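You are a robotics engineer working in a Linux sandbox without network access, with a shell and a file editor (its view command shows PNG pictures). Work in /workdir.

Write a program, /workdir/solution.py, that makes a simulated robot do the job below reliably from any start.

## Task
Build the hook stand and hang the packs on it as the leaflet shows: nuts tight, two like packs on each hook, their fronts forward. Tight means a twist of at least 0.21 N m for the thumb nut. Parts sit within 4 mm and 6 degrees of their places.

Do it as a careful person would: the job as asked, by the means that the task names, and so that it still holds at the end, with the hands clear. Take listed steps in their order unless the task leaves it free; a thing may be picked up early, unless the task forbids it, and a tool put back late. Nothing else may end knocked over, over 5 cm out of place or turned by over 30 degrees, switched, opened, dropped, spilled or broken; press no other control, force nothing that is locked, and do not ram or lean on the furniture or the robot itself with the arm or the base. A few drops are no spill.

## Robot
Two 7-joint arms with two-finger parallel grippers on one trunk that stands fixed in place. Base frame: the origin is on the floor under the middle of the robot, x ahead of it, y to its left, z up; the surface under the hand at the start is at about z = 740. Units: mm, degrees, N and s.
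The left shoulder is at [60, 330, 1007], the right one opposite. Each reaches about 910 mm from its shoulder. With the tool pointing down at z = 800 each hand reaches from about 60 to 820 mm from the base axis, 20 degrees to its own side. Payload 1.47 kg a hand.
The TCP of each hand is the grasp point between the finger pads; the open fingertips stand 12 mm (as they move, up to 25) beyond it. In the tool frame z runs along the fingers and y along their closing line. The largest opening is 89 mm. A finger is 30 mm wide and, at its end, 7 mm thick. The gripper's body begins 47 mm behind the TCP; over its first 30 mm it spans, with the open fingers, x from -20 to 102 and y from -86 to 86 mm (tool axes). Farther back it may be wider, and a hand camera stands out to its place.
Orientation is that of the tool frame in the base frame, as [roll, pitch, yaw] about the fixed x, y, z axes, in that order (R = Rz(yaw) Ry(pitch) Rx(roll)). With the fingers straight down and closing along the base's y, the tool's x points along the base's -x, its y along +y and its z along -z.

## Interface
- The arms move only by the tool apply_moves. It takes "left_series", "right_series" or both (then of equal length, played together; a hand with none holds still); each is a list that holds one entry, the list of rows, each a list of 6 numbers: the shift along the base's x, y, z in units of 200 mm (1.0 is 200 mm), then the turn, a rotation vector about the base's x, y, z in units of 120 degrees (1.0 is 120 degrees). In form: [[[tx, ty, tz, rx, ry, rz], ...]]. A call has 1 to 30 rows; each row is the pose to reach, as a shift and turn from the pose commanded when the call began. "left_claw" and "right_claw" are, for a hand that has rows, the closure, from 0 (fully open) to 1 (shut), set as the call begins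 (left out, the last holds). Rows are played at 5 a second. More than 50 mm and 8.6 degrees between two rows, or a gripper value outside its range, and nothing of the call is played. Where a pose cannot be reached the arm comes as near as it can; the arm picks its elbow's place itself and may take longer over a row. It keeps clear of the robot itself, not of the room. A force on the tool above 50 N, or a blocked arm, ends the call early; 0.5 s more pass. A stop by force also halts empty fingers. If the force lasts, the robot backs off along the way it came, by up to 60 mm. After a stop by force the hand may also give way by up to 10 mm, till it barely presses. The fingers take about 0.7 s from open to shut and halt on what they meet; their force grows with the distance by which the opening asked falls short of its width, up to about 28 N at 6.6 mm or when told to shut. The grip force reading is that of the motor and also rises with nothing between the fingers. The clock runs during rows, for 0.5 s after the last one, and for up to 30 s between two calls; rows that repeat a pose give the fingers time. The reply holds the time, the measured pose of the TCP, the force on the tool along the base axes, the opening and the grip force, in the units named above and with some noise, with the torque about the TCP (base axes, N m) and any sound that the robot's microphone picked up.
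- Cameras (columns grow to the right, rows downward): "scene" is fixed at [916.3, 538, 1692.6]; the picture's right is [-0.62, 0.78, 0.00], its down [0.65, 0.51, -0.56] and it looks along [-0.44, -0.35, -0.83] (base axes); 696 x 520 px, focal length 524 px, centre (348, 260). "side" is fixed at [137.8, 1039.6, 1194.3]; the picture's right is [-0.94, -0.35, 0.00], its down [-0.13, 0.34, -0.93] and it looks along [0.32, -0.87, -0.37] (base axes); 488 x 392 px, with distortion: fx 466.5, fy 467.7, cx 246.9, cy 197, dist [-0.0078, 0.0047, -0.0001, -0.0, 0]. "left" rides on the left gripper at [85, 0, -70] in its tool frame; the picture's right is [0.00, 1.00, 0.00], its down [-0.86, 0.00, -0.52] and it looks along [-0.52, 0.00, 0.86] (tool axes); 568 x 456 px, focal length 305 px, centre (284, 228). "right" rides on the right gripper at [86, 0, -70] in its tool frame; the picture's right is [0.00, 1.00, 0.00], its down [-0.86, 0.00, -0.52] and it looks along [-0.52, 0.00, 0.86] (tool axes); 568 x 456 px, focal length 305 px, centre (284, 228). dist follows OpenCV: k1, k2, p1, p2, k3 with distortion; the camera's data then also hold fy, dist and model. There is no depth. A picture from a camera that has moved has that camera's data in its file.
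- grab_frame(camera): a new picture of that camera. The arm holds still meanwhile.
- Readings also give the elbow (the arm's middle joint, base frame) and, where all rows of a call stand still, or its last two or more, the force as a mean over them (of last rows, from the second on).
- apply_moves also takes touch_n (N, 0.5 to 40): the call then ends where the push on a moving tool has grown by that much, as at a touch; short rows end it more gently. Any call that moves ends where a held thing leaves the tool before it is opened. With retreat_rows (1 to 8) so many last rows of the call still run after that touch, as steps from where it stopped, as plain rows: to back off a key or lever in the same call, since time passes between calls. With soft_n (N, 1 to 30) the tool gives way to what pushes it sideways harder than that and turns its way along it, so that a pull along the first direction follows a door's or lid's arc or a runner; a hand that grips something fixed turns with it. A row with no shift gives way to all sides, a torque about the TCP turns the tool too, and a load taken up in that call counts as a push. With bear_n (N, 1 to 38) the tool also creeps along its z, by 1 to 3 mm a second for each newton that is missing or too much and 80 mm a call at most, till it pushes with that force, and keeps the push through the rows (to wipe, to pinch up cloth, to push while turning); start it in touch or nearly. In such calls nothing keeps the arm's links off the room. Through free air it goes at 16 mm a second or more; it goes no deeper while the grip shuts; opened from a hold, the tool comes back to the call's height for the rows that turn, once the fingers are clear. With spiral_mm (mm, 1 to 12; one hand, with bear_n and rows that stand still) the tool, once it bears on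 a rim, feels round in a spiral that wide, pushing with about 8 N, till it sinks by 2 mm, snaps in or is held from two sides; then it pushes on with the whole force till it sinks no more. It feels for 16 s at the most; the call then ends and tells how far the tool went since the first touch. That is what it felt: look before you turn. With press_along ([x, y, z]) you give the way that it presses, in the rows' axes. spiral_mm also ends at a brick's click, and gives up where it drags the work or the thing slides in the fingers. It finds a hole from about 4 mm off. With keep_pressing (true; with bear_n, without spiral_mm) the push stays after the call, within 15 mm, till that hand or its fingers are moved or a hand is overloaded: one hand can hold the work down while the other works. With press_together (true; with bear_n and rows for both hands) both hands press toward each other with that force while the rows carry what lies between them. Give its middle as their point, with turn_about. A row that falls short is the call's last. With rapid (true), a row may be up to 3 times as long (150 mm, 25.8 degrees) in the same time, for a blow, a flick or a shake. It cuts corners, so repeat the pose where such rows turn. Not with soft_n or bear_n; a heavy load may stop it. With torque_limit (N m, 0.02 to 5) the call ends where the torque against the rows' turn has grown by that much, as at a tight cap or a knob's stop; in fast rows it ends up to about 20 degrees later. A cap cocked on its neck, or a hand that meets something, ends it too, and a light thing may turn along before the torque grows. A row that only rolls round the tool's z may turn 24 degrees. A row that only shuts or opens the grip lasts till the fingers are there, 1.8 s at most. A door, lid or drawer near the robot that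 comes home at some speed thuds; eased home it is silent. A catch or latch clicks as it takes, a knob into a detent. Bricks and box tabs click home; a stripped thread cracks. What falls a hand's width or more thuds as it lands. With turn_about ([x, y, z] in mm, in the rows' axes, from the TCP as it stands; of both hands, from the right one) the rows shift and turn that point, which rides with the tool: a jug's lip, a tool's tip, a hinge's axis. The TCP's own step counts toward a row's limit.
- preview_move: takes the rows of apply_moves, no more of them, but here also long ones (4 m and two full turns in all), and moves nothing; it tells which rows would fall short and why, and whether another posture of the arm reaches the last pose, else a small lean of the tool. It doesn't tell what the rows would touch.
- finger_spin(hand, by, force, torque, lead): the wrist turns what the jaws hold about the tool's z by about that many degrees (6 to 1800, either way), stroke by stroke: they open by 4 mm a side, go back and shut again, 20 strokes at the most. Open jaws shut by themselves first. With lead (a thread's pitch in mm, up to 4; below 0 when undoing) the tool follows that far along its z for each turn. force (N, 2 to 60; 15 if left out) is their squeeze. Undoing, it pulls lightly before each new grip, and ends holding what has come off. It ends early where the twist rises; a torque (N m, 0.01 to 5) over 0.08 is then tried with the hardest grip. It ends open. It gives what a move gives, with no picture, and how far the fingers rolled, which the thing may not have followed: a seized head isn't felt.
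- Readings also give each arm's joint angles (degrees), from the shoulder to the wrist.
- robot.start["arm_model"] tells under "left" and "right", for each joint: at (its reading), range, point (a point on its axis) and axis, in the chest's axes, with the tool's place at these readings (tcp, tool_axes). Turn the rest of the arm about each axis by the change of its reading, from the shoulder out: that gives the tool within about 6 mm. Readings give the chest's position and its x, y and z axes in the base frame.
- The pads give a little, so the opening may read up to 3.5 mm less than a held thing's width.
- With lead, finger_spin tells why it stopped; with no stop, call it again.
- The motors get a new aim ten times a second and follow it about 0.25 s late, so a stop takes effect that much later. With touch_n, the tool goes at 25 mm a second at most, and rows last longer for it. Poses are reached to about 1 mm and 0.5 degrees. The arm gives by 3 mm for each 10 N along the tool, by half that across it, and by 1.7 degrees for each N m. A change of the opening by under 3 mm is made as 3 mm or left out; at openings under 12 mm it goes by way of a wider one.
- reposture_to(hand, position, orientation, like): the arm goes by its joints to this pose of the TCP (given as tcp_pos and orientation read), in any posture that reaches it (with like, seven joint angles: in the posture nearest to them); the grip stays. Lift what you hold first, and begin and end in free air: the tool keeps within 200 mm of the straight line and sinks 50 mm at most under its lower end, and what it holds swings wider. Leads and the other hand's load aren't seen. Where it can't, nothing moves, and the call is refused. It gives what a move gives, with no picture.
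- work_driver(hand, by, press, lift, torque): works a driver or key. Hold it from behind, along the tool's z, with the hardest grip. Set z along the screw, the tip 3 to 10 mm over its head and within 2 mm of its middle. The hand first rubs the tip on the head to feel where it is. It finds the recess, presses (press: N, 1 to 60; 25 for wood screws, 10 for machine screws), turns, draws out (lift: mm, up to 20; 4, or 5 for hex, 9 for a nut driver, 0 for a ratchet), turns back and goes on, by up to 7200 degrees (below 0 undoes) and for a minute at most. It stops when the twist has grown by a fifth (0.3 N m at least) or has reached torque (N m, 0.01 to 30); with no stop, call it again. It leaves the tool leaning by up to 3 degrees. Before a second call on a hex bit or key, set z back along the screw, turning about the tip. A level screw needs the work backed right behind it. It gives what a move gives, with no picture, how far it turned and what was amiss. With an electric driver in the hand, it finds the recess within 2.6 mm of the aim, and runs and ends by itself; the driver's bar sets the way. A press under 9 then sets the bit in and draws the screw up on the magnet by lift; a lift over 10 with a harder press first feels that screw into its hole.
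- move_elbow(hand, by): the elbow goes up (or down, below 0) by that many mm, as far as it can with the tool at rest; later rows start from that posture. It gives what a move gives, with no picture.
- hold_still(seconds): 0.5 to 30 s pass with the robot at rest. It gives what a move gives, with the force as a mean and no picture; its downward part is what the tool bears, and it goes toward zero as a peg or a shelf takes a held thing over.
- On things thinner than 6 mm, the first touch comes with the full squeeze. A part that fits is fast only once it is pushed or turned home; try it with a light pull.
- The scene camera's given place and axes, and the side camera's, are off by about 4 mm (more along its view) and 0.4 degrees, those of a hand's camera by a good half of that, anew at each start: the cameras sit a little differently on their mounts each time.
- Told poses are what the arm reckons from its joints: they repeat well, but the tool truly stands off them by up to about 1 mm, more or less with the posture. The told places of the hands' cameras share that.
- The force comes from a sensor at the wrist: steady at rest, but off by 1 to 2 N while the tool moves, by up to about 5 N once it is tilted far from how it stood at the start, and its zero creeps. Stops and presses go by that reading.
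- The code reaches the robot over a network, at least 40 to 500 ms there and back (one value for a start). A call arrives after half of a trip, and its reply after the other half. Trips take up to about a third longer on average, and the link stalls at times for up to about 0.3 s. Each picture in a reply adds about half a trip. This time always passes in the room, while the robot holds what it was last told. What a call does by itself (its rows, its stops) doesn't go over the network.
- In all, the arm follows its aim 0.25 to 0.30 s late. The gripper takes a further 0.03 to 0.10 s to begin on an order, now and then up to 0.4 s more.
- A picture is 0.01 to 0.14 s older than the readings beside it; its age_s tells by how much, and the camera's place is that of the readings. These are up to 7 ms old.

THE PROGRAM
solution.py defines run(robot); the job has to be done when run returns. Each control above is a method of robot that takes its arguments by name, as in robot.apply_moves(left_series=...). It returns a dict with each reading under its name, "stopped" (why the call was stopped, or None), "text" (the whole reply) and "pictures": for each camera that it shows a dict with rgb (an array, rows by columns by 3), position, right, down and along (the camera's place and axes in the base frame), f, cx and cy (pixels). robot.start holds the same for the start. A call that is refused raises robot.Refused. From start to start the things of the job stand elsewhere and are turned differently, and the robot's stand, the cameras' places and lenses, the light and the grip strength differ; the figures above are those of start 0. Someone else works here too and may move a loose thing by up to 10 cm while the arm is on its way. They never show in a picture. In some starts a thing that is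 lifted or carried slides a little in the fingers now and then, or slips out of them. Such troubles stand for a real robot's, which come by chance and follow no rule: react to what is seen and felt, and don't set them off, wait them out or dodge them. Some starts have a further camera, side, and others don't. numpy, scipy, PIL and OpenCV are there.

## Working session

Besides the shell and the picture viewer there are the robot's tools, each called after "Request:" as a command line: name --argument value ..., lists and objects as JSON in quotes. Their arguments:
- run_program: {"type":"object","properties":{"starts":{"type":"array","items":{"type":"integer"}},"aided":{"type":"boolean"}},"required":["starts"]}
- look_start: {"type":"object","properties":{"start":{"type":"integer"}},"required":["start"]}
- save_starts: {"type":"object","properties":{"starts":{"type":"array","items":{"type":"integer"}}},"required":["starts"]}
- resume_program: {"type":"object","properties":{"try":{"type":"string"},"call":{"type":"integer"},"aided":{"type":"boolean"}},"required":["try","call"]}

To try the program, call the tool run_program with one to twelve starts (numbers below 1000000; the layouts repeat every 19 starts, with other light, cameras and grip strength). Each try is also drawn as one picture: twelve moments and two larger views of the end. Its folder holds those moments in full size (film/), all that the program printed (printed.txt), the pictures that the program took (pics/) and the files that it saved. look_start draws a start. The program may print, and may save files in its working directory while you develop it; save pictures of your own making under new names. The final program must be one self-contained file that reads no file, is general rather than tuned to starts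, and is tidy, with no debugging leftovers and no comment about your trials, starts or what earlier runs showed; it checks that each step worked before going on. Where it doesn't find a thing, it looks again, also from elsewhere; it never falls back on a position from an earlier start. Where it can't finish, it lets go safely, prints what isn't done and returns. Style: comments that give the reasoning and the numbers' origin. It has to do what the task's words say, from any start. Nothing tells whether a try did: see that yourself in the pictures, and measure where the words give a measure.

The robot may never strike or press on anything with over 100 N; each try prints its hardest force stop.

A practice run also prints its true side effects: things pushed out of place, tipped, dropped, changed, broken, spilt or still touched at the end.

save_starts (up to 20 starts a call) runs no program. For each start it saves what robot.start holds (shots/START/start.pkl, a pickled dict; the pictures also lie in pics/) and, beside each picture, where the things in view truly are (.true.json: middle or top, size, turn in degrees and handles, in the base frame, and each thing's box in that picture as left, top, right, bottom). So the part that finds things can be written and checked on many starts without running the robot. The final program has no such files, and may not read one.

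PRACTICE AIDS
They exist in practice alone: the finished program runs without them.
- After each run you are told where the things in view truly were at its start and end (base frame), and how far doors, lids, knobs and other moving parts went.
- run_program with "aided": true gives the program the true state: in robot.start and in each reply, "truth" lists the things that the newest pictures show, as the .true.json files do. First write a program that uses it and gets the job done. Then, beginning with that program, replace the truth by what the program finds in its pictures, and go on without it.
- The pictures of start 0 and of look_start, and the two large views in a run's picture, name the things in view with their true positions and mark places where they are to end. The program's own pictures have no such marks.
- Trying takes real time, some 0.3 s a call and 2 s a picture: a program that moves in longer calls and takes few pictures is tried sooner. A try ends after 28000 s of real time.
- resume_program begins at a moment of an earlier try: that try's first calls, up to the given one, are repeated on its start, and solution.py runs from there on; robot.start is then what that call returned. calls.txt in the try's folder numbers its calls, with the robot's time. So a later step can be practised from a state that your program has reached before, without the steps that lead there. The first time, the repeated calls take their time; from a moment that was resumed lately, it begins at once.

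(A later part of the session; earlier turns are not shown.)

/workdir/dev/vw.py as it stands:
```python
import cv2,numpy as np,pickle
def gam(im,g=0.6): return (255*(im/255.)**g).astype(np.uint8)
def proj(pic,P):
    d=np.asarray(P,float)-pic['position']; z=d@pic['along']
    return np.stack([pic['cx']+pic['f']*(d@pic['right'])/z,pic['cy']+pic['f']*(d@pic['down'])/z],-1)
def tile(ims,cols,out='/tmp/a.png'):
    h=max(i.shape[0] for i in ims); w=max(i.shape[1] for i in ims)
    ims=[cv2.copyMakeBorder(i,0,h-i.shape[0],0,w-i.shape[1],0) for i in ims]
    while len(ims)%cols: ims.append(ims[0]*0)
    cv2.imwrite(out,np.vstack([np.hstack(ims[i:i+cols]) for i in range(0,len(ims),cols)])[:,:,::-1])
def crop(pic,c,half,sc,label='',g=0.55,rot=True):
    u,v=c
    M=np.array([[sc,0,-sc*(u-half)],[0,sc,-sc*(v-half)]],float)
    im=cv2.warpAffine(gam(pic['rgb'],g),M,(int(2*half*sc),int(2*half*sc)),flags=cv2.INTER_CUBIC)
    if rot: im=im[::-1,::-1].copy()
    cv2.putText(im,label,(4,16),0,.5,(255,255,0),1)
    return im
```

```bash
cd /workdir && cat src/g_scout.py
```

```text
# ---------------------------------------------------------------- getting about, and keeping track of the things

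# x, y and spin of the left hand, high over its half of the table; the right one mirrors them.
# The camera looks along the spin, so each place is seen from several sides.
SURVEY = ((330, 170, 0), (560, 170, 10), (650, 350, 80), (400, 370, 90), (670, 370, 180),
          (450, 420, 180), (400, 470, 270), (680, 370, 270), (620, 100, 270), (400, 100, 270))
SURVEY_Z = 1050                  # the easel's top is at 1015
CLOSE, WIDE = (190, 240, 300), (300, 360)
FOUND = 0.22                     # a true match has a quality over 0.3, a false one under 0.2
SEEN = 0.35                      # the share of a shape's edges is over 0.5 where it is, and under 0.3 where not
SEATED = (3, 3, 2, 2, 2, 4)      # how a part may sit off its slot
SETTLED = (1, 1, 1, 0.1, 0.1, 0.4)


def close_shape(thing):
    return NEAR_HOOK if thing.shape is HOOK else thing.shape


class Scout:
    """Moves one arm at a time, while the other is parked, and keeps the world true to the pictures."""

    def __init__(self, robot):
        self.arms = [Arm(robot, 'left'), Arm(robot, 'right')]
        self.world, self.active, self.lost, self.base, self.slots = World(), None, [], None, []

    def wake(self):
        """Brings both arms from any posture into the one that the routes are planned for."""
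        for arm in self.arms:
            arm.move(shifted(arm.aim, (min(0, 500 - arm.aim[0, 3]), 0, max(0, 1080 - arm.aim[2, 3]))), pace=45)
        waiting = [arm for arm in self.arms if not arm.reposture(arm.parking)]
        if not all(arm.reposture(arm.parking) for arm in waiting):
            raise Trouble('an arm cannot leave its first posture')

    def park(self):
        if self.active:
            self.go(self.active, self.active.parking, OPEN)
            self.active = None

    def go(self, arm, goal, opening=None):
        if arm is not self.active:
            self.park()
            self.active = arm
        if arm.joints.solve(goal, 4) is None:
            raise Trouble(f'the {arm.name} arm does not reach there')
        # The fingers are set before the way is planned, or else at its end.
        if opening is not None and self.world.swing_room(arm.opening, opening, arm.aim) > 6:
            arm.open_to(opening)
        for attempt in range(3):
            rows = Router(self.world, arm, goal).rows()
            if rows and arm.follow(rows):
                break
            if rows and arm.stopped:
                self.recoil(arm)
                raise Trouble(f'the {arm.name} arm met something on its way')
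            if attempt == 2 or (attempt == 1 and not rows):
                raise Trouble(f'the {arm.name} arm finds no way')
            if attempt == 1 or not rows:
                self.unwind(arm)
        if opening is not None:
            arm.open_to(opening)

    def recoil(self, arm):
        """After a bump nothing is sure to be where it was seen, so the hand leaves upward and all is measured anew."""
        for thing in self.world.things:
            thing.seen_by = None
        arm.move(shifted(arm.aim, max(SURVEY_Z - arm.aim[2, 3], 0) * EZ), pace=5, touch_n=6)

    def unwind(self, arm):
        """Rises into free air and takes the usual posture again. A wrist that has flipped over may only get up leaning."""
        radius, bearing, _, roll, *lean = arm.joints.polar(arm.aim, arm.q)
        usual = arm.joints.unpolar(np.r_[450, bearing, 1120, np.clip(roll, -130, 130), 0, 0])
        others = [arm.joints.unpolar(np.r_[r, bearing, 1120, roll, tilt])
                  for tilt, r in itertools.product(((0, -30), lean, (0, -55), (30, -30), (-30, -30)), (radius, 450))]
        rows = next(filter(None, (Router(self.world, arm, T).rows() for T in [usual] + others if arm.joints.solve(T, 0) is not None)), None)
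        if rows:
            arm.follow(line([arm.aim, *rows], 25, 4.3))
        if self.world.clearance(arm, arm.aim, arm.opening)[1] > 150:
            arm.reposture(usual)

    def look_at(self, arm, thing, distances=CLOSE, count=2, then=None, earlier=()):
        views = list(earlier)
        for i in range(count):
            T = self.world.lookout(arm, thing, distances, views, then if i == count - 1 else None)
            if T is None:
                raise Trouble(f'the {arm.name} arm cannot look at the {thing}')
            self.go(arm, T, None if arm.load else OPEN)
            views.append(arm.look())
        return views

    # ---- finding

    def survey(self, offset=0):
        """Pictures of the whole table. A later survey takes them from other places."""
        views = []
        for arm in sorted(self.arms, key=lambda a: a is not self.active):
            for x, y, spin in SURVEY:
                T = pose((x - offset, arm.side * (y + offset), SURVEY_Z), tool_axes(arm.side * (spin - offset / 2)))
                if arm.joints.solve(T, 6) is not None:
                    self.go(arm, T, OPEN)
                    views.append(arm.look())
            if arm.camera.table is None:
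                arm.camera.table = table_colour([v for v in views if v.camera is arm.camera])
        if self.world.table is None:
            self.world.table = table_outline(views)
        return views

    def all(self, name):
        return [t for t in self.world.things if t.kind.name == name]

    def missing(self, name, colour):
        return STOCK[name, colour] - sum(t.colour == colour for t in self.all(name))

    def on_table(self, point, colour):
        """A pack may lie with its light end over the edge. The edge itself looks like a dark or grey thing."""
        return self.world.table.distance(point) < (25 if colour in COLOURS else -6)

    def in_the_open(self, point):
        return all(t.shape.distance(carry(inv(t.T), point)) > 0 for t in self.world.things if t.shape in (EASEL, PACK))

    def by_the_stand(self, point):
        return BASE.distance(carry(inv(self.base.T), point)) < 60

    @staticmethod
    def calibrated(arm, base, views):
        """Fits an arm's camera, and the base, to those of the pictures that show the base. Tells whether they agree."""
        views = [v for v in views if v.camera is arm.camera and len(v.edge_points(BASE, base.T)) > 80]
        T, share = calibrate(arm.camera, views, base.T) if len(views) > 2 else (None, 0)
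        if share > 0.55:
            base.T = T
        else:
            arm.camera.mount = MOUNT
        return share > 0.55

    def find_base(self, views):
        """The base comes first: its edges tell how the cameras sit on the hands, and only then do the pictures agree."""
        for _, base in find(['base'], 'green', views, self.world, lambda p: self.on_table(p, 'green')):
            if all(self.calibrated(arm, base, views) for arm in self.arms):
                self.base = base
                self.world.things.append(base)
                return

    def waiting(self, kind, colour):
        """The first empty slot for such a part, if its mates are there."""
        slots = [s for s in self.slots if s.kind is kind and s.colour == colour and not s.thing]
        return [s for s in slots[:1] if all(m.thing for m in s.mates)]

    def claim(self, thing):
        """A part that is on the way into its slot, upright, counts as being in it."""
        for slot in self.waiting(thing.kind, thing.colour):
            if not thing.slot and tilt_of(thing.T) < 30 and min(thing.kind.differ(thing.T, P)[0] for P in line(slot.poses(), 3)) < 12:
                thing.slot, thing.placed, slot.thing = slot, False, thing

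    def candidates(self, name, colour, views, floor, anyhow):
        """(quality, thing) for whatever may be such a thing. A part may have fallen into its slot; posts come in holders."""
        seeds = [P for slot in self.waiting(KINDS[name], colour) for P in line(slot.poses(), 12) if not floor]
        if name == 'post':
            seeds += [t.T @ pose((x, 0, BOARD_TOP)) for t in self.all('board') for x in (-HOLDER_X, HOLDER_X)]
            return [] if floor else find_posts(views, self.world, seeds)
        where = self.by_the_stand if floor else lambda p: self.on_table(p, colour) and self.in_the_open(p)
        # Hooks and nuts have one colour, so each dark place is tried as both.
        return find(['hook', 'nut'] if colour == 'dark' else [name], colour, views, self.world, where, floor, anyhow, seeds)

    def take_stock(self, views, anyhow=0):
        """Seeks whatever is missing in these pictures: on the ground, and then, once there is one, on the stand."""
        things = self.world.things
        floors = [0] + [ON_STAND for bar in self.all('bar') if bar.slot]
        for floor, (name, colour) in itertools.product(floors, STOCK):
            for quality, thing in self.candidates(name, colour, views, floor, anyhow) if self.missing(name, colour) else ():
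                new = all(norm(t.middle - thing.middle) > 16 for t in things if t.kind.loose)
                if quality > FOUND and new and self.on_table(thing.middle, colour) and self.missing(thing.kind.name, colour):
                    if name == 'base':
                        self.shift_stand(thing.T)
                    things.append(self.base if name == 'base' else thing)
                    self.claim(thing)
                if not self.missing(name, colour):
                    break
        self.lost = [t for t in self.lost if self.missing(t.kind.name, t.colour)]

    def lose(self, thing):
        print(f'The {thing} is not where it was.')
        self.world.things.remove(thing)
        self.lost.append(thing)
        if thing.slot and thing.kind.loose:
            thing.slot.thing = None

    def shift_stand(self, T):
        """What is built on the base has gone along with it."""
        for part in self.world.known(self.base):
            if part.slot:
                part.T, part.seen_by = T @ inv(self.base.T) @ part.T, None
        self.base.T = T

    def search(self, thing):
        """Looks round where a lost thing was last, or where it would fall: twice from nearby, then over the whole table."""
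        if thing.kind.loose:
            thing.T = shifted(thing.T, (TABLE + 40 - thing.middle[2]) * EZ)
        views = []
        for distances in (WIDE, CLOSE[1:]):
            arm = self.viewer(thing, distances)
            if arm is None:
                break
            views = self.look_at(arm, thing, distances, 3, earlier=views)
            self.watch(views)
            self.take_stock(views, 300)
            if thing not in self.lost:
                return
        self.take_stock(self.survey(30), 300)
        self.lost = [t for t in self.lost if t is not thing]

    def viewer(self, thing, distances=CLOSE):
        """An arm that can look at the thing, or None: the one at work, unless the thing is far over on the other's side."""
        arms = sorted(self.arms, key=lambda arm: (arm.side * thing.middle[1] < -150, arm is not self.active))
        return next((arm for arm in arms if self.world.lookout(arm, thing, distances, []) is not None), None)

    def watch(self, views, *without):
        """Checks the loose things that the pictures show well. Tells whether they all are where they were."""
        gone = []
        for thing in self.world.known(*without):
            if thing.kind.loose and not thing.slot:
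                others, P = self.world.bodies(thing), carry(thing.T, thing.shape.hull[::20])
                good = [v for v in views if norm(v.origin - thing.middle) < 330 and v.sees(P, others, 15).mean() > 0.7]
                if good and fit(thing.shape, thing.T, good, SEATED, others, COARSE[2:])[1] < 0.7 * SEEN:
                    gone.append(thing)
        for thing in gone:
            self.lose(thing)
        return not gone

    # ---- measuring

    def locate(self, thing, views):
        """Finds a thing that is on the table in close pictures, however it has been turned."""
        known = self.world.known(thing)
        # The base's edges are enough to know it by, and its label may be hidden.
        T, quality = settle(thing.kind, thing.T, views, known, COARSE) if thing is self.base else (None, 0)
        if thing.shape is POST:
            T, quality = next(((t.T, q) for q, t in find_posts(views, self.world, [thing.T], thing) if q > FOUND), (None, 0))
        elif quality < 0.6:
            maps = [evidence(v, thing.colour, known, self.world.table) for v in views]
            for anyhow in (0, 300) if thing.kind.loose else (0,):
                T, quality = match(thing.kind, thing.colour, thing.middle[:2], views, maps, known, floor_of(thing.kind, thing.T), anyhow, [thing.T])
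                if quality > 1.8 * FOUND:
                    break
        if quality < FOUND:
            self.lose(thing)
            raise Trouble(f'the {thing} has to be sought')
        if thing is self.base and max(apart(T, thing.T)) > 2:
            self.shift_stand(T)
        thing.T = T

    def examine(self, arm, thing, then=None):
        """Measures a thing from close by with the arm that is to work on it."""
        distances, slot = (240, 300) if thing.shape in (BASE, BAR) else CLOSE, thing.slot
        views = self.look_at(arm, thing, distances, then=then)
        if not (slot and thing.kind.loose):
            self.locate(thing, views)
        elif not (self.judge(slot, views) and thing.placed):
            # A bad verdict is checked from other sides. The whole stand may have been shifted, too.
            self.examine(arm, self.base)
            views = self.look_at(arm, thing, distances, earlier=views)
            if not (self.judge(slot, views) or slot.pinned):
                self.lose(thing)
                raise Trouble(f'the {slot.name} is not to be seen in its place')
        thing.seen_by = arm
        self.watch(views, thing)

    def remeasure(self, thing, views):
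        """Corrects a part that has been measured before. Tells whether nothing speaks against its being there."""
        shape, others = close_shape(thing), self.world.bodies(thing)
        if sum(len(v.edge_points(shape, thing.T, others)) for v in views) < 30:
            return True
        T, share = fit(shape, thing.T, views, SETTLED if thing.slot else (2, 2, 0.3, 0.3, 0.3, 2), others, COARSE[2:])
        there = share > SEEN and thing.kind.differ(T, thing.T)[0] < 3.5
        thing.T = T if there else thing.T
        return there

    def judge(self, slot, views):
        """Measures the part in a slot, and decides whether it sits as it should. Tells whether it is seen at all."""
        thing = slot.thing
        for mate in slot.mates:
            self.remeasure(mate.thing, views)
        want, others = slot.poses()[-1], self.world.bodies(thing)
        T, share = fit(close_shape(thing), thing.T, views, SEATED, others, COARSE[2:])
        if share < 1.6 * SEEN:
            # It may be turned, and anywhere on its way in that its like does not take up.
            way = [want] + ([] if slot.pinned else line(slot.poses()[::-1], 5))
            fits = [fit(close_shape(thing), P @ pose(R=turn(EZ, a)), views, SEATED, others) for P in way for a in (0, -12, 12, -28, 28)]
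            likes = [t.T for t in self.world.known(thing) if t.kind is thing.kind]
            fits = [f for f in fits if f[1] > share + 0.1 and all(thing.kind.differ(f[0], S)[0] > 16 for S in likes)]
            T, share = max(fits, key=lambda f: f[1], default=(T, share))
        if share < SEEN:
            return False
        # The front of a pack can only be told while no other one shades it.
        if thing.shape is PACK and not slot.pinned and marks_seen(thing.kind, T, thing.colour, views, others) < -0.4:
            T = T @ pose(R=turn(EZ, 180))
        thing.T = min((T @ S for S in thing.kind.alike), key=lambda S: apart(S, want)[1])
        # A new part must leave some of the tolerance for the measuring. One that others hold in has to stay as it is.
        strict = not thing.placed and slot.misfits < 2
        thing.placed = slot.pinned or (slot.fast and slot.within(0.75 if strict else 1 if slot.misfits < 4 else 2.5))
        print('The {} sits {:.1f} mm and {:.1f} degrees off its place.'.format(slot.name, *slot.error()))
        return True
```

```bash
cd /workdir && cat src/h_build.py
```

```text
# ---------------------------------------------------------------- the job

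TIGHT = 0.3                      # N m; the task asks for 0.21, and the wrist's reading is not exact
SQUEEZE = 8.0                    # asking for 6.6 mm less than a thing's width gives the full grip
PATIENCE = 12                    # setbacks at one slot before giving up


class Builder(Scout):
    def __init__(self, robot):
        super().__init__(robot)
        self.failures = []

    # ---- choosing

    def planner(self, thing, mates=()):
        """Changing arms takes time, and so does measuring again what the other arm has seen."""
        costs = {arm: 5.0 * (arm is not self.active) + 3.0 * (thing.seen_by is not arm)
                 + 2.0 * any(m.thing.seen_by is not arm for m in mates) for arm in self.arms}
        return Planner(self.world, thing, costs, self.failures)

    def parts_for(self, slot):
        return [slot.thing] if slot.thing else [t for t in self.all(slot.kind.name) if t.colour == slot.colour and not t.slot]

    def choose(self, slot):
        """The next leg toward filling a slot."""
        things = self.parts_for(slot)
        # What lies on the base goes first, while it can still be reached.
        first = [t for t in things if gap(t.shape, t.T, BASE, self.base.T, 5) < 5]
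        for group in (first, [t for t in things if t not in first]):
            planners = [self.planner(t, slot.mates) for t in sorted(group, key=lambda t: t.seen_by is None)]
            leg = cheapest(p.leg(p.thing.T, slot) for p in planners) or next(filter(None, (p.first_leg(slot) for p in planners)), None)
            if leg:
                return leg
        for thing in things:
            leg = self.make_room(thing, slot) or (not thing.slot and self.planner(thing).drag())
            if leg:
                return leg
            thing.seen_by = None
        slot.misfits += 2 * bool(slot.thing)
        raise Trouble(f'no grip brings a part to the place of the {slot.name}')

    def make_room(self, thing, slot):
        """A leg that takes away a loose thing which is in the way, of the slot or of the part."""
        def free(*without):
            planner = self.planner(thing)
            planner.world = World(self.world.known(*without), self.world.table)
            return planner.possible(place)

        place = thing.T if self.planner(thing).possible(slot) else slot
        points = [slot.poses()[-1][:3, 3], thing.middle]
        near = {t: t.shape.distance(carry(inv(t.T), points[place is not slot])) for t in self.world.known(thing) if t.kind.loose and not t.slot}
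        near = sorted((t for t in near if near[t] < 150), key=near.get)
        if near and free(*near):
            # One that is enough by itself comes first.
            for blocker in itertools.chain(filter(free, near), near):
                leg = self.planner(blocker).aside(points)
                if leg:
                    return leg
        return None

    # ---- handling

    def pick(self, leg):
        arm, thing, width = leg.arm, leg.thing, leg.grip.width
        self.go(arm, backed(thing.T @ leg.before @ leg.grip.G, leg.hover), leg.wide)
        # Things may have been moved while the arm was on its way.
        view = arm.look()
        if not (self.remeasure(thing, [view]) and self.watch([view], thing)):
            thing.seen_by = None
            raise Trouble(f'the {thing} or a neighbour has moved')
        thing.T, thing.seen_by = thing.T @ leg.before, None
        tool = thing.T @ leg.grip.G
        arm.move(backed(tool, 40), tool, pace=5, touch_n=5)
        if apart(arm.T, tool)[0] < 2.5:
            arm.grip(width - SQUEEZE)
        if not -4.5 < arm.opening - width < 2.5:
            self.back_off(leg)
            raise Trouble(f'the fingers did not get hold of the {thing}')
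        arm.load = Load(thing, inv(thing.T) @ arm.T, width)
        if thing.slot:
            thing.slot.misfits += 1
            thing.slot.thing = thing.slot = None

    def back_off(self, leg):
        arm, arm.load = leg.arm, None
        arm.grip(leg.wide)
        arm.move(backed(arm.aim, leg.hover), pace=10)
        self.claim(leg.thing)

    def lift(self, leg):
        """Takes the load from where it lies, gently; if it is held fast, it is left there."""
        arm, crossing = leg.arm, self.world.caught(leg.thing)
        if crossing:
            self.free_wire(arm, leg.thing.T, crossing)
        start = arm.aim
        if not arm.move(*[shifted(start, d) for d in leg.away], pace=8, touch_n=8):
            arm.move(start, pace=5, touch_n=8)
            self.back_off(leg)
            raise Trouble(f'the {leg.thing} does not come free')

    @staticmethod
    def free_wire(arm, T, crossing):
        """A wire that lies through the rail binds when it is lifted slowly, so it is drawn out in one short stroke.

        Where the saddle is right against the rail, the wire is first tipped, and the stroke leads away from the rail.
        """
        if crossing[1] < -30:
            arm.play([shifted(arm.aim, 60 * EZ - 10 * T[:3, 1])] * 3, rapid=True)
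        else:
            arm.move(shifted(arm.aim, 5 * EZ), shifted(turned(arm.aim, turn(T[:3, 0], 7), carry(T, crossing)), 5 * EZ), pace=4)
            arm.play([shifted(arm.aim, 35 * EZ + 22 * T[:3, 1])] * 3)

    @staticmethod
    def in_fingers(load, views):
        """The load's pose by pictures that share one pose of the tool, the share of its edges found, and whether it has moved.

        Its weight may have slid it between the pads, or swung it round them.
        """
        tool, shape = views[0].tool, close_shape(load.thing)
        taken, closing, pads = tool @ inv(load.G), tool[:3, 1], carry(tool, (0, 0, 15))
        # The pictures hardly tell a shift along the line of sight, so the load is only free to go downward.
        across = unit(np.cross(closing, 0.01 * tool[:3, 2] - EZ))
        axes = np.c_[across, closing, np.cross(across, closing)]
        best = fit(shape, taken, views, IN_FINGERS, axes=axes)
        seeds = [shifted(turned(taken, turn(closing, a), pads), down * axes[:, 2])
                 for down, a in itertools.product((0, 2.5, 5, 8, 11, 14), (0, -5, 5, -10, 10, -16, 16))]
        other = max((fit(shape, S, views, IN_FINGERS, reaches=COARSE[3:], axes=axes) for S in seeds), key=lambda f: f[1])
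        T, share = other if other[1] > best[1] + 0.1 else best
        # Smaller changes than these are within the error of this measurement.
        return T, share, norm(carry(inv(T), pads) - carry(inv(taken), pads)) > 1.4 or apart(T, taken)[1] > 2.8

    def check_grip(self, arm, view, doubt):
        """Measures how the load lies in the fingers, and tells whether it is seen there."""
        load, here = arm.load, arm.aim
        T, share, slid = self.in_fingers(load, [view])
        if slid or doubt or share < SEEN:
            # An edge behind the load can pass for one of its own, but not in a second picture from a little way off.
            arm.move(shifted(here, 15 * EZ), shifted(here, 25 * EZ + 20 * here[:3, 1]), pace=5, touch_n=5)
            second = arm.look()
            arm.move(shifted(here, 15 * EZ), here, pace=5, touch_n=5)
            second.tool = view.tool
            T, share, slid = self.in_fingers(load, [view, second])
        if slid and share > SEEN:
            load.G = inv(T) @ view.tool
            load.thing.T = arm.T @ inv(load.G)
        return share > SEEN

    def insert(self, leg, way, attempt):
        """Feels along the way in. Tells whether the part is to be let go there; if not, the hand is back at the start."""
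        arm, threading = leg.arm, leg.goal.mates and leg.thing.shape is PACK
        # A pack must not push the light stand about. Other parts are aimed 3 mm deep, which presses them home with 5 N.
        ahead = way if threading else way[:-1] + [shifted(way[-1], -3 * EZ)]
        arm.move(*ahead, pace=3.0, touch_n=2.5 + attempt if threading else 7)
        stop, short = arm.T, way[-1][:3, 3] - arm.T[:3, 3]
        if (norm(short) if threading else -short[2]) < leg.goal.slack:
            return True
        passed = sum(apart(T, way[-1])[0] > norm(short) for T in way)
        arm.move(between(stop, way[max(passed, 1) - 1], 0.3), pace=2)
        if arm.move(*way[max(passed, 1) - 1::-1], pace=4, touch_n=5):
            return False
        # What does not come back has taken hold; pulling at it would drag the stand.
        arm.move(stop, pace=3, touch_n=5)
        return True

    def place(self, leg):
        arm, goal, thing = leg.arm, leg.goal, leg.thing

        def way():
            return [P @ leg.after @ arm.load.G for P in goal.poses()]

        for attempt in range(6):
            if apart(arm.aim, way()[0])[0] > 8 or apart(arm.aim, way()[0])[1] > 4:
                self.go(arm, way()[0])
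            view = arm.look()
            if not self.check_grip(arm, view, attempt > 1) and goal.mates:
                raise Trouble(f'the {thing} is not seen in the fingers as it was taken')
            if self.world.hand_room(leg.grip.width, line(way(), 15), [thing]) < 0.3 or arm.joints.solve(way()[-1], 2) is None:
                raise Trouble(f'the {thing} has slid too far in the fingers')
            if not all([self.remeasure(m.thing, [view]) for m in goal.mates]):
                self.check_stand(arm, goal)
            elif apart(arm.aim, way()[0])[0] < 8:
                # If the aim was not good enough, the next tries go a little round it.
                side = 0.6 * attempt * turn(EZ, 137 * attempt) @ EX if attempt > 1 else 0 * EX
                if self.insert(leg, [shifted(T, side) for T in way()], attempt):
                    return
        raise Trouble(f'the {thing} does not go in')

    def check_stand(self, arm, slot):
        """The stand may have shifted."""
        for thing in dict.fromkeys([self.base] + [m.thing for m in slot.mates]):
            self.examine(arm, thing)

    def let_go(self, leg):
        arm, thing = leg.arm, leg.thing
        # The bent arm would spring forward as the fingers open, so the push is eased first.
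        if apart(arm.aim, arm.T)[0] > 1.5:
            arm.move(between(arm.T, arm.aim, 0.25))
        for hook in leg.goal.mates if thing.shape is PACK else ():
            hook.thing.T = sagged(hook.thing.T)
        arm.load, thing.T = None, leg.goal.poses()[-1]
        if leg.goal.mates:
            thing.slot, thing.placed, leg.goal.thing = leg.goal, False, thing
        if thing.shape is NUT and leg.goal.mates:
            self.tighten(arm, leg.goal)
        else:
            arm.grip(leg.release)
        arm.move(backed(arm.aim, 15), pace=5)
        arm.move(backed(arm.aim, HOVER - 15), pace=20)

    def tighten(self, arm, slot):
        """Runs the nut down its M6 stud (1 mm a turn); one call gets about two and a half of the six turns done."""
        seat = slot.poses()[-1][2, 3]
        for _ in range(6):
            arm.call('finger_spin', by=1800, lead=1.0, torque=TIGHT)
            slot.fast = 'torque asked for' in arm.stopped
            if slot.fast:
                return
            # The fingers ride up on the nut. At this height their tips are on its rim and clear of the bar's ribs.
            arm.move(shifted(arm.aim, (seat + 34 - arm.aim[2, 3]) * EZ), pace=2, touch_n=5)

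    def transfer(self, leg):
        arm, thing, start = leg.arm, leg.thing, leg.thing.T
        nudge = thing.slot is leg.goal and thing.shape in (PACK, NUT) and apart(start, leg.goal.poses()[-1])[1] < 60
        self.failures += [(arm, P @ S @ leg.grip.G) for P, S in ((start, leg.before), (leg.goal.poses()[-1], leg.after))]
        self.pick(leg)
        if nudge and thing.shape is NUT:
            # A nut that may be on the thread is never pulled; it is only set on it and turned further.
            arm.move(shifted(arm.aim, leg.goal.poses()[-1][:3, 3] - thing.T[:3, 3]), pace=2.5, touch_n=6)
        elif nudge:
            # A pack that is on its hook already is only lifted off the wire and moved along it.
            way = [shifted(arm.aim, (HOLE_R - WIRE_R) * EZ)] + [P @ arm.load.G for P in leg.goal.poses()[-2:]]
            arm.move(*way, pace=2.5, touch_n=6)
        else:
            self.lift(leg)
            self.place(leg)
        del self.failures[-2:]
        self.let_go(leg)
        self.examine(arm, thing)

    def drag(self, leg):
        """Presses on the thing with about 5 N, and slides it along; the pads hold better than the table does."""
        arm, thing, tool = leg.arm, leg.thing, leg.thing.T @ leg.grip.G
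        over, thing.seen_by = shifted(tool, 12 * EZ), None
        self.failures.append((arm, tool))
        self.go(arm, backed(over, leg.hover), 0)
        if arm.move(over, pace=5, touch_n=5) and not arm.move(shifted(tool, -8 * EZ), pace=1, touch_n=3):
            # A nut tips on its narrow foot if it is pressed hard or drawn fast.
            press, pace = (0.8, 2) if thing.shape is NUT else (1.6, 4)
            start = shifted(arm.T, -press * EZ)
            arm.move(start)
            arm.move(shifted(start, leg.away[0]), pace=pace, touch_n=10)
            thing.T = shifted(thing.T, (arm.T - start)[:3, 3] * (1, 1, 0))
        over = shifted(arm.aim, 10 * EZ)
        arm.move(over, backed(over, HOVER), pace=5, touch_n=8)
        self.examine(arm, thing)

    def lay_down(self, arm):
        """Puts the load on a free spot; where there is none, it is lowered till it touches."""
        thing = arm.load.thing
        leg = self.planner(thing).lay_down(arm)
        if leg:
            self.go(arm, leg.goal.poses()[0] @ leg.after @ arm.load.G)
        arm.move(shifted(arm.aim, (TABLE - 20 - lowest(thing.shape, thing.T)) * EZ), pace=3, touch_n=4)
        arm.load, thing.seen_by = None, None
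        arm.grip(arm.opening + 14)
        arm.move(backed(arm.aim, HOVER), pace=10)

    # ---- the whole

    def look_round(self, offset):
        views = self.survey(offset)
        if not self.base:
            self.find_base(views)
        if self.base:
            self.take_stock(views, 300 if offset else 0)

    def prepare(self):
        """Finds the things. After two surveys the work begins even if a part is missing; it is sought again when it is due."""
        self.wake()
        for offset in (0, 30, 60):
            self.attempt(lambda: self.look_round(offset))
            if self.all('easel') and (offset or not any(self.missing(*item) for item in STOCK)):
                self.slots = leaflet_steps(self.base)
                return
        raise Trouble('the base or the leaflet is not to be found')

    def advance(self, slot):
        """One step toward filling a slot: a measurement, or a move of one thing."""
        things = self.parts_for(slot)
        if not things:
            self.look_round(15 + 15 * (slot.troubles % 4))
            raise Trouble(f'there was no part for the {slot.name}')
        # What seems to lie oddly, or has given trouble, gets a close look before any plan is made.
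        for thing in things:
            if thing.seen_by is None and (slot.troubles or thing.slot or tilt_of(thing.T) > 20):
                arm = self.viewer(thing)
                return self.examine(arm, thing) if arm else self.lose(thing)
        leg = self.choose(slot)
        for thing in [m.thing for m in leg.goal.mates] + [leg.thing]:
            if thing.seen_by is not leg.arm:
                then = backed(thing.T @ leg.before @ leg.grip.G, leg.hover) if thing is leg.thing else None
                return self.examine(leg.arm, thing, then)
        return self.transfer(leg) if leg.grip.width else self.drag(leg)

    def tidy_up(self):
        """After a setback: empties the hand, and finds what is lost."""
        for arm in self.arms:
            if arm.load:
                self.lay_down(arm)
        while self.lost:
            self.search(self.lost[0])

    def attempt(self, step):
        """Runs a step. Tells whether it went without trouble."""
        try:
            self.tidy_up()
            step()
            return True
        except Dropped as trouble:
            print(f'Setback: {trouble}.')
            self.lose(trouble.thing)
        except Trouble as trouble:
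            print(f'Setback: {trouble}.')
        return False

    def review(self):
        """Looks at the whole stand once more; a later part may have disturbed an earlier one."""
        arm = self.active
        views = self.look_at(arm, self.all('bar')[0], (260, 320), 4)
        # A part that is gone frees the one under it, so the last come first.
        for thing in [slot.thing for slot in self.slots[::-1] if slot.thing]:
            T, share = fit(close_shape(thing), thing.T, views, SEATED, self.world.bodies(thing), COARSE[2:])
            off, twist = thing.kind.differ(T, thing.T)
            if share < SEEN or off > 3 or twist > 4.5:
                self.examine(arm, thing)

    def open_slots(self):
        return [s for s in self.slots if not (s.thing and s.thing.placed)]

    def build(self):
        for _ in range(3):
            while self.open_slots():
                slot = self.open_slots()[0]
                slot.steps += 1
                slot.troubles += not self.attempt(lambda: self.advance(slot))
                if slot.troubles > PATIENCE or slot.steps > 6 * PATIENCE:
                    raise Trouble(f'the {slot.name} cannot be put in place')
            if self.attempt(self.review) and not self.open_slots():
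                return


def run(robot):
    builder = Builder(robot)
    try:
        builder.prepare()
        builder.build()
    except Trouble as trouble:
        print(f'Stopped: {trouble}.')
    builder.lost = []
    for _ in range(3):
        if builder.attempt(builder.park):
            break
    undone = [s.name for s in builder.slots if s in builder.open_slots() or not s.within()] if builder.slots else ['everything']
    print('Not done: ' + ', '.join(undone) + '.' if undone else 'The stand is built and all packs hang on it.')
```

```bash
cd /workdir && cat dev/harvest.py dev/film.py dev/calls.py dev/t_series.py dev/wrap.py; ls dev dev/cases; ls runs | tail -15
```

```text
"""replays tries with their own code and keeps the cases of each perception step, for offline tests -> dev/cases/NAME.pkl"""
import sys; sys.path.insert(0,'/workdir/dev')
from replay import *
os.makedirs('/workdir/dev/cases',exist_ok=True)
def harvest(name):
    name,_,until=name.partition(':')
    m=module(name); m.print=lambda *a:None; m.PATIENCE=8; R=Replay(name,int(until or 10**9)); B=m.Builder(R); cases=[]
    look=m.Arm.look
    def keep(self): v=look(self); v.index=R.p-1; return v
    m.Arm.look=keep
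    def world(): return [(t.kind.name,t.colour,t.T.copy(),t.slot and t.slot.name,t.placed) for t in B.world.things]
    def note(what,**k): cases.append(dict(what=what,call=R.i,world=world(),mounts={a.name:a.camera.mount.copy() for a in B.arms},**k)); return cases[-1]
    def idx(t): return B.world.things.index(t) if t in B.world.things else None
    cg,ju,lo,ch,re,ts,tr=B.check_grip,B.judge,B.locate,B.choose,B.remeasure,B.take_stock,B.transfer
    def check_grip(arm,view,*a):
        c=note('grip',view=view.index,G=arm.load.G.copy(),thing=idx(arm.load.thing),arm=arm.name); ok=cg(arm,view,*a); c['G1']=arm.load.G.copy(); return ok
    def judge(slot,views,**k):
        t=slot.thing; c=note('judge',views=[v.index for v in views],thing=idx(t),slot=slot.name); r=ju(slot,views,**k); c['T']=t.T.copy(); c['want']=slot.poses()[-1]; return r
    def locate(t,views): c=note('locate',views=[v.index for v in views],thing=idx(t)); lo(t,views); c['T']=t.T.copy()
    def remeasure(t,views): c=note('remeasure',views=[v.index for v in views],thing=idx(t)); c['ok']=re(t,views); c['T']=t.T.copy(); return c['ok']
    def take_stock(views,*a): note('stock',views=[v.index for v in views]); ts(views,*a)
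    fails=[]
    def choose(slot):
        c=note('choose',slot=slot.name)
        if fails.count(slot.name)>=2: raise Halt
        try: return ch(slot)
        except m.Trouble: c['failed']=True; fails.append(slot.name); raise
    def transfer(leg): note('leg',thing=idx(leg.thing),G=leg.grip.G,width=leg.grip.width,before=leg.before,after=leg.after,goal=leg.goal.poses(),arm=leg.arm.name); tr(leg)
    B.check_grip,B.judge,B.locate,B.choose,B.remeasure,B.take_stock,B.transfer=check_grip,judge,locate,choose,remeasure,take_stock,transfer
    try: B.prepare(); B.build()
    except (Halt,m.Trouble): pass
    pickle.dump(dict(cases=cases,tables={a.name:a.camera.table for a in B.arms},table=B.world.table.V[:4,:2]),open(f'/workdir/dev/cases/{name}.pkl','wb')); print(name,len(cases),R.i,len(R.log),flush=True)
class Cases:
    def __init__(s,name,L):
        s.name,s.L=name,L; d=pickle.load(open(f'/workdir/dev/cases/{name}.pkl','rb')); s.cases,s.tables,s.table=d['cases'],d['tables'],d['table']
        s.R=R=Replay(name); s.meta=[]; last=R.start
        for i,(n,a,r) in enumerate(R.log):
            if isinstance(r,str): continue
            if 'left_tcp_pos' in r: last=r
            for c,pic in r['pictures'].items(): s.meta.append((c,pic,last,r.get('truth'),i+1))
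    def of(s,what): return [c for c in s.cases if c['what']==what]
    def builder(s,c):
        L=s.L
        class S: start=s.R.start
        B=L.Builder(S); B.world.table=L.Solid(s.table,-1e4,1e4)
        for a in B.arms: a.camera.mount,a.camera.table=c['mounts'][a.name],s.tables[a.name]; a.aim=a.T=a.parking; a.q=a.joints.solve(a.T)
        B.world.things=[L.Thing(L.KINDS[n],col,T) for n,col,T,*_ in c['world']]; B.active=B.arms[0]
        if B.all('base'):
            B.base=B.all('base')[0]; B.slots=L.leaflet_steps(B.base)
            for t,(*_,sl,pl) in zip(B.world.things,c['world']):
                for x in B.slots:
                    if x.name==sl: x.thing,t.slot,t.placed=t,x,pl
        return B
    def view(s,B,i):
        c,pic,last,truth,call=s.meta[i]; arm=B.arms[c=='right']
        v=s.L.View(arm.camera,dict(pic,rgb=cv2.imread(s.R.files[i])[...,::-1].copy()),np.array(last[c+'_tcp_pos']),last[c+'_opening']); v.truth,v.index,v.call=truth,i,call; return v
NAMES={'base':'base','post':'post','bar':'crossbar','hook':'saddle','pack':'pack'}
def truth_of(truth,kind,p):
    ts=[t for t in truth or [] if NAMES.get(kind,'none') in t['name']]
    return min(ts,key=lambda t:np.linalg.norm(np.array(t['centre'])-p),default=None)
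if __name__=='__main__':
    for n in sys.argv[1:]: harvest(n)
import sys,glob,cv2,numpy as np
sys.path.insert(0,'/workdir/dev')
from vw import *
ims=[]
for a in sys.argv[1:]:
    name,k=a.split(':'); fs=sorted(glob.glob(f'/workdir/runs/{name}/'+('film/*.png' if k[0]=='f' else 'pics/*.png')))
    if k[0]=='f': f=fs[int(k[1:])]
    else:
        from replay import Replay
        f=Replay(name).files[int(k)]
    print(f); im=gam(cv2.imread(f)[...,::-1],.7); cv2.putText(im,a,(4,16),0,.5,(255,255,0),1); ims.append(im)
tile(ims,min(len(ims),3) if len(ims)!=4 else 2)
"""calls.py try from to: the recorded calls"""
import sys; sys.path.insert(0,'/workdir/dev')
from replay import *
R=Replay(sys.argv[1]); np.set_printoptions(suppress=True,linewidth=200); p=0
for i,(n,a,r) in enumerate(R.log,1):
    if not isinstance(r,str): p+=len(r['pictures'])
    if int(sys.argv[2])<=i<=int(sys.argv[3]):
        if isinstance(r,str): print(i,n,r); continue
        if n=='preview_move': print(i,'preview',r['text'][:150]) if 'every' not in r['text'] else 0; continue
        if n=='grab_frame': print(i,'pic',p-1); continue
        h=a.get('hand') or ('left' if 'left_series' in a else 'right'); rows=a.get(h+'_series',[[]])[0]
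        o={k:(round(89*(1-v),1) if 'claw' in k else v) for k,v in a.items() if 'series' not in k and k not in('hand','like','position','orientation')}
        print(i,n[:6],len(rows),np.round(np.array(rows[-1][:3])*200,1) if rows else '',o,'tcp',np.round(r[h+'_tcp_pos'],1),'F',np.round(r[h+'_wrist_force'],1),'open',r[h+'_opening'],'g',r[h+'_grasp_force'],(r['stopped'] or '')[:int(sys.argv[4]) if len(sys.argv)>4 else 60],r.get('sound','') or '')
"""hung packs over time, by the truth"""
import sys,pickle; sys.path.insert(0,'/workdir/dev')
from lib import *
for name in sys.argv[1:]:
    d=pickle.load(open(f'/workdir/runs/{name}/rec.pkl','rb')); b=[t for t in d['start']['truth'] if 'base' in t['name']][0]; B=flat_pose(*b['centre'][:2],740,b['yaw']); last={}; p=-1
    for i,(n,k,r) in enumerate(d['log'],1):
        if isinstance(r,str) or not r.get('pictures'): continue
        p+=1; out=[]
        for t in r.get('truth') or []:
            if 'pack' in t['name']:
                q=carry(inv(B),t['centre'])-(0,45,0); row=int(q[1]<-43); j=np.argmin(abs(np.array(HOOK_X)-q[0]))
                if 95<q[2]<106 and abs(q[1]-ROWS[row])<10:
                    s=f"({q[0]-HOOK_X[j]:.0f},{q[1]-ROWS[row]:.0f}|{wrap(t['yaw']-b['yaw']):.0f},{t['tilt']})"
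                    if last.get((row,j))!=s: last[row,j]=s; out.append('BF'[row]+str(j+1)+s)
        if out: print(name,'c',i,'p',p,*out)


# ==== development wrapper
import builtins, pickle, time, traceback
class Rec:
    def __init__(s, robot):
        s.robot, s.Refused, s.start = robot, robot.Refused, robot.start
        s.log, s.t, s.pics, s.truth = [], 0, 0, robot.start.get('truth')
    def __getattr__(s, name):
        def f(**k):
            try: r = getattr(s.robot, name)(**k)
            except s.Refused as e:
                s.log.append((name, k, 'refused ' + str(e))); print('   refused', name, str(e)[:200]); raise
            q = {a: b for a, b in r.items() if a != 'pictures'}
            q['pictures'] = {c: {a: b for a, b in p.items() if a != 'rgb'} for c, p in (r.get('pictures') or {}).items()}
            s.pics += len(q['pictures']); s.t = r.get('t', s.t); s.truth = r.get('truth', s.truth)
            s.log.append((name, k, q))
            if r.get('stopped') and name != 'grab_frame': print('   stop:', name, r['stopped'][:90])
            return r
        return f
def save(rec):
    pickle.dump(dict(start={a: b for a, b in rec.start.items() if a != 'pictures'}, log=rec.log), open('rec.pkl', 'wb'))
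_run = run
PATIENCE = 8
def run(robot):
    global print
    rec = Rec(robot)
    out = open('log.txt', 'w')
    def print(*a):
        builtins.print(f'[{rec.t:.0f}s c{len(rec.log)} p{rec.pics}]', *a, flush=True, file=out)
        if str(a[0]).startswith(('Stopped', 'The stand is', 'CRASH', 'end cpu')): builtins.print(*a)
    tr, cg, ex = Builder.transfer, Builder.check_grip, Scout.examine
    def transfer(self, leg):
        a, b = leg.thing.T @ leg.before @ leg.grip.G, leg.goal.poses()[-1] @ leg.after @ leg.grip.G
        print(f"{leg.arm.name} {leg.thing} {leg.thing.T[:3,3].round()} -> {getattr(leg.goal,'name','spot')} cost {leg.cost:.1f} tilts {angle(a[:3,2],-EZ):.0f} {angle(b[:3,2],-EZ):.0f} G {leg.grip.G[:3,3].round()} cpu {time.process_time():.0f}")
        tr(self, leg)
    def check_grip(self, arm, view, doubt):
        G, n = arm.load.G, rec.pics; ok = cg(self, arm, view, doubt); D = inv(G) @ arm.load.G
        if rec.pics > n: print('   in hand', D[:3, 3].round(1), rotvec(D[:3, :3]).round(1), ok)
        return ok
    def examine(self, arm, thing, then=None):
        T = thing.T; ex(self, arm, thing, then); d = thing.kind.differ(T, thing.T)
        if d[0] > 3 or (d[1] > 5 and thing.shape is not NUT): print(f'   examine {thing}: moved {d[0]:.1f} mm {d[1]:.0f} deg, up {thing.T[2,:3].round(2)}')
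    dr = Builder.drag
    def drag(self, leg):
        print(f"{leg.arm.name} DRAG {leg.thing} {leg.thing.T[:3,3].round()} by {leg.away[0].round()}"); dr(self, leg)
    Builder.drag = drag
    Builder.transfer, Builder.check_grip, Scout.examine = transfer, check_grip, examine
    try: _run(rec)
    except Exception: print('CRASH', traceback.format_exc())
    finally: save(rec)
    print(f'end cpu {time.process_time():.0f}')
dev:
__pycache__
build.sh
cal0.pkl
cal0b.pkl
calls.py
cases
data.py
ed.py
endtruth.py
exp1.pkl
exp2.pkl
explib.py
film.py
fitlib.py
harvest.py
lg.sh
lib.py
m1.py
m2.py
m3.py
mkworlds.py
mock.py
mount0.pkl
mount1.pkl
mount12.pkl
mount13.pkl
mount14.pkl
mount16.pkl
mount17.pkl
mount18.pkl
mount2.pkl
mount3.pkl
mount4.pkl
mount6.pkl
mount8.pkl
mount9.pkl
noway_018_start25.pkl
noway_018_start4.pkl
noway_022_start103.pkl
noway_022_start110.pkl
packtrace.py
replay.py
routes.pkl
sheet.py
stress.py
t_12.py
t_calib.py
t_calib2.py
t_calib3.py
t_drop.py
t_easelpost.py
t_find.py
t_fingers.py
t_fingers2.py
t_grip.py
t_leaflet.py
t_noway.py
t_plan.py
t_post.py
t_rest.py
t_room.py
t_route.py
t_series.py
t_stock.py
t_unwind.py
v010.pkl
vw.py
world0.pkl
world1.pkl
world12.pkl
world13.pkl
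world14.pkl
world16.pkl
world17.pkl
world18.pkl
world2.pkl
world3.pkl
world4.pkl
world6.pkl
world8.pkl
world9.pkl
wrap.py
wrap_drag.py
x1.py
x2.py
x3.py
x4.py
x5.py
x6.py
x_prev.py
xcommon.py

dev/cases:
013_start0.pkl
013_start1.pkl
013_start12.pkl
013_start14.pkl
013_start5.pkl
013_start6.pkl
013_start8.pkl
013_start9.pkl
016_start1.pkl
016_start10.pkl
016_start11.pkl
016_start13.pkl
016_start15.pkl
016_start16.pkl
016_start17.pkl
016_start18.pkl
016_start2.pkl
016_start4.pkl
018_start11.pkl
018_start22.pkl
018_start26.pkl
018_start55.pkl
021_start11.pkl
021_start57.pkl
021_start58.pkl
021_start71.pkl
021_start81.pkl
022_start102.pkl
022_start105.pkl
022_start107.pkl
022_start109.pkl
024_start200.pkl
024_start201.pkl
024_start207.pkl
022_start110
022_start111
023_start102
024_start200
024_start201
024_start202
024_start203
024_start204
024_start205
024_start206
024_start207
024_start208
024_start210
024_start211
024_start218
```

```bash
cd /workdir && grep -n -i "yellow" runs/024_start201/log.txt | head -60
```

```text
43:[1075s c462 p106] right yellow pack [ 358. -205.  739.] -> back yellow pack cost 2.1 tilts 0 1 G [ 0. -9. 82.] cpu 125
44:[1122s c485 p110] The back yellow pack sits 0.9 mm and 0.4 degrees off its place.
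59:[1395s c633 p144] right yellow pack [ 531. -252.  739.] -> front yellow pack cost 4.8 tilts 1 1 G [ 0. -9. 82.] cpu 180
60:[1437s c654 p148] The front yellow pack sits 1.6 mm and 0.9 degrees off its place.
```

```bash
cd /workdir && sed -n 55,70p runs/024_start201/log.txt; python3 dev/film.py 024_start201:142 024_start201:143 024_start201:144 024_start201:145 024_start201:146 024_start201:147
```

```text
[1292s c576 p132] right purple pack [ 610. -230.  739.] -> back purple pack cost 2.1 tilts 0 1 G [ 0. -9. 82.] cpu 168
[1332s c598 p136] The back purple pack sits 1.2 mm and 0.7 degrees off its place.
[1339s c604 p138] right pink pack [ 377. -412.  740.] -> front pink pack cost 1.8 tilts 0 1 G [ 0. -5. 82.] cpu 172
[1383s c627 p142] The front pink pack sits 0.7 mm and 0.4 degrees off its place.
[1395s c633 p144] right yellow pack [ 531. -252.  739.] -> front yellow pack cost 4.8 tilts 1 1 G [ 0. -9. 82.] cpu 180
[1437s c654 p148] The front yellow pack sits 1.6 mm and 0.9 degrees off its place.
[1437s c654 p148] right blue pack [387. -66. 751.] -> spot cost 25.0 tilts 23 68 G [ 0. 24. 60.] cpu 186
[1467s c666 p150]    stop: apply_moves stopped in row 13 (right hand): the force on the tool changed by as much as was asked; the
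[1480s c676 p152] right blue pack [302. -81. 739.] -> front blue pack cost 7.7 tilts 1 1 G [ 0. -5. 82.] cpu 192
[1522s c697 p156] The front blue pack sits 1.4 mm and 0.7 degrees off its place.
[1531s c703 p158] right purple pack [ 438. -465.  740.] -> front purple pack cost 3.2 tilts 0 1 G [ 0. -5. 82.] cpu 197
[1573s c725 p162] The front purple pack sits 0.4 mm and 0.6 degrees off its place.
[1598s c740 p166] The stand is built and all packs hang on it.
[1598s c740 p166] end cpu 203
/workdir/runs/024_start201/pics/682_right.png
/workdir/runs/024_start201/pics/685_right.png
/workdir/runs/024_start201/pics/689_right.png
/workdir/runs/024_start201/pics/695_right.png
/workdir/runs/024_start201/pics/704_right.png
/workdir/runs/024_start201/pics/707_right.png
```

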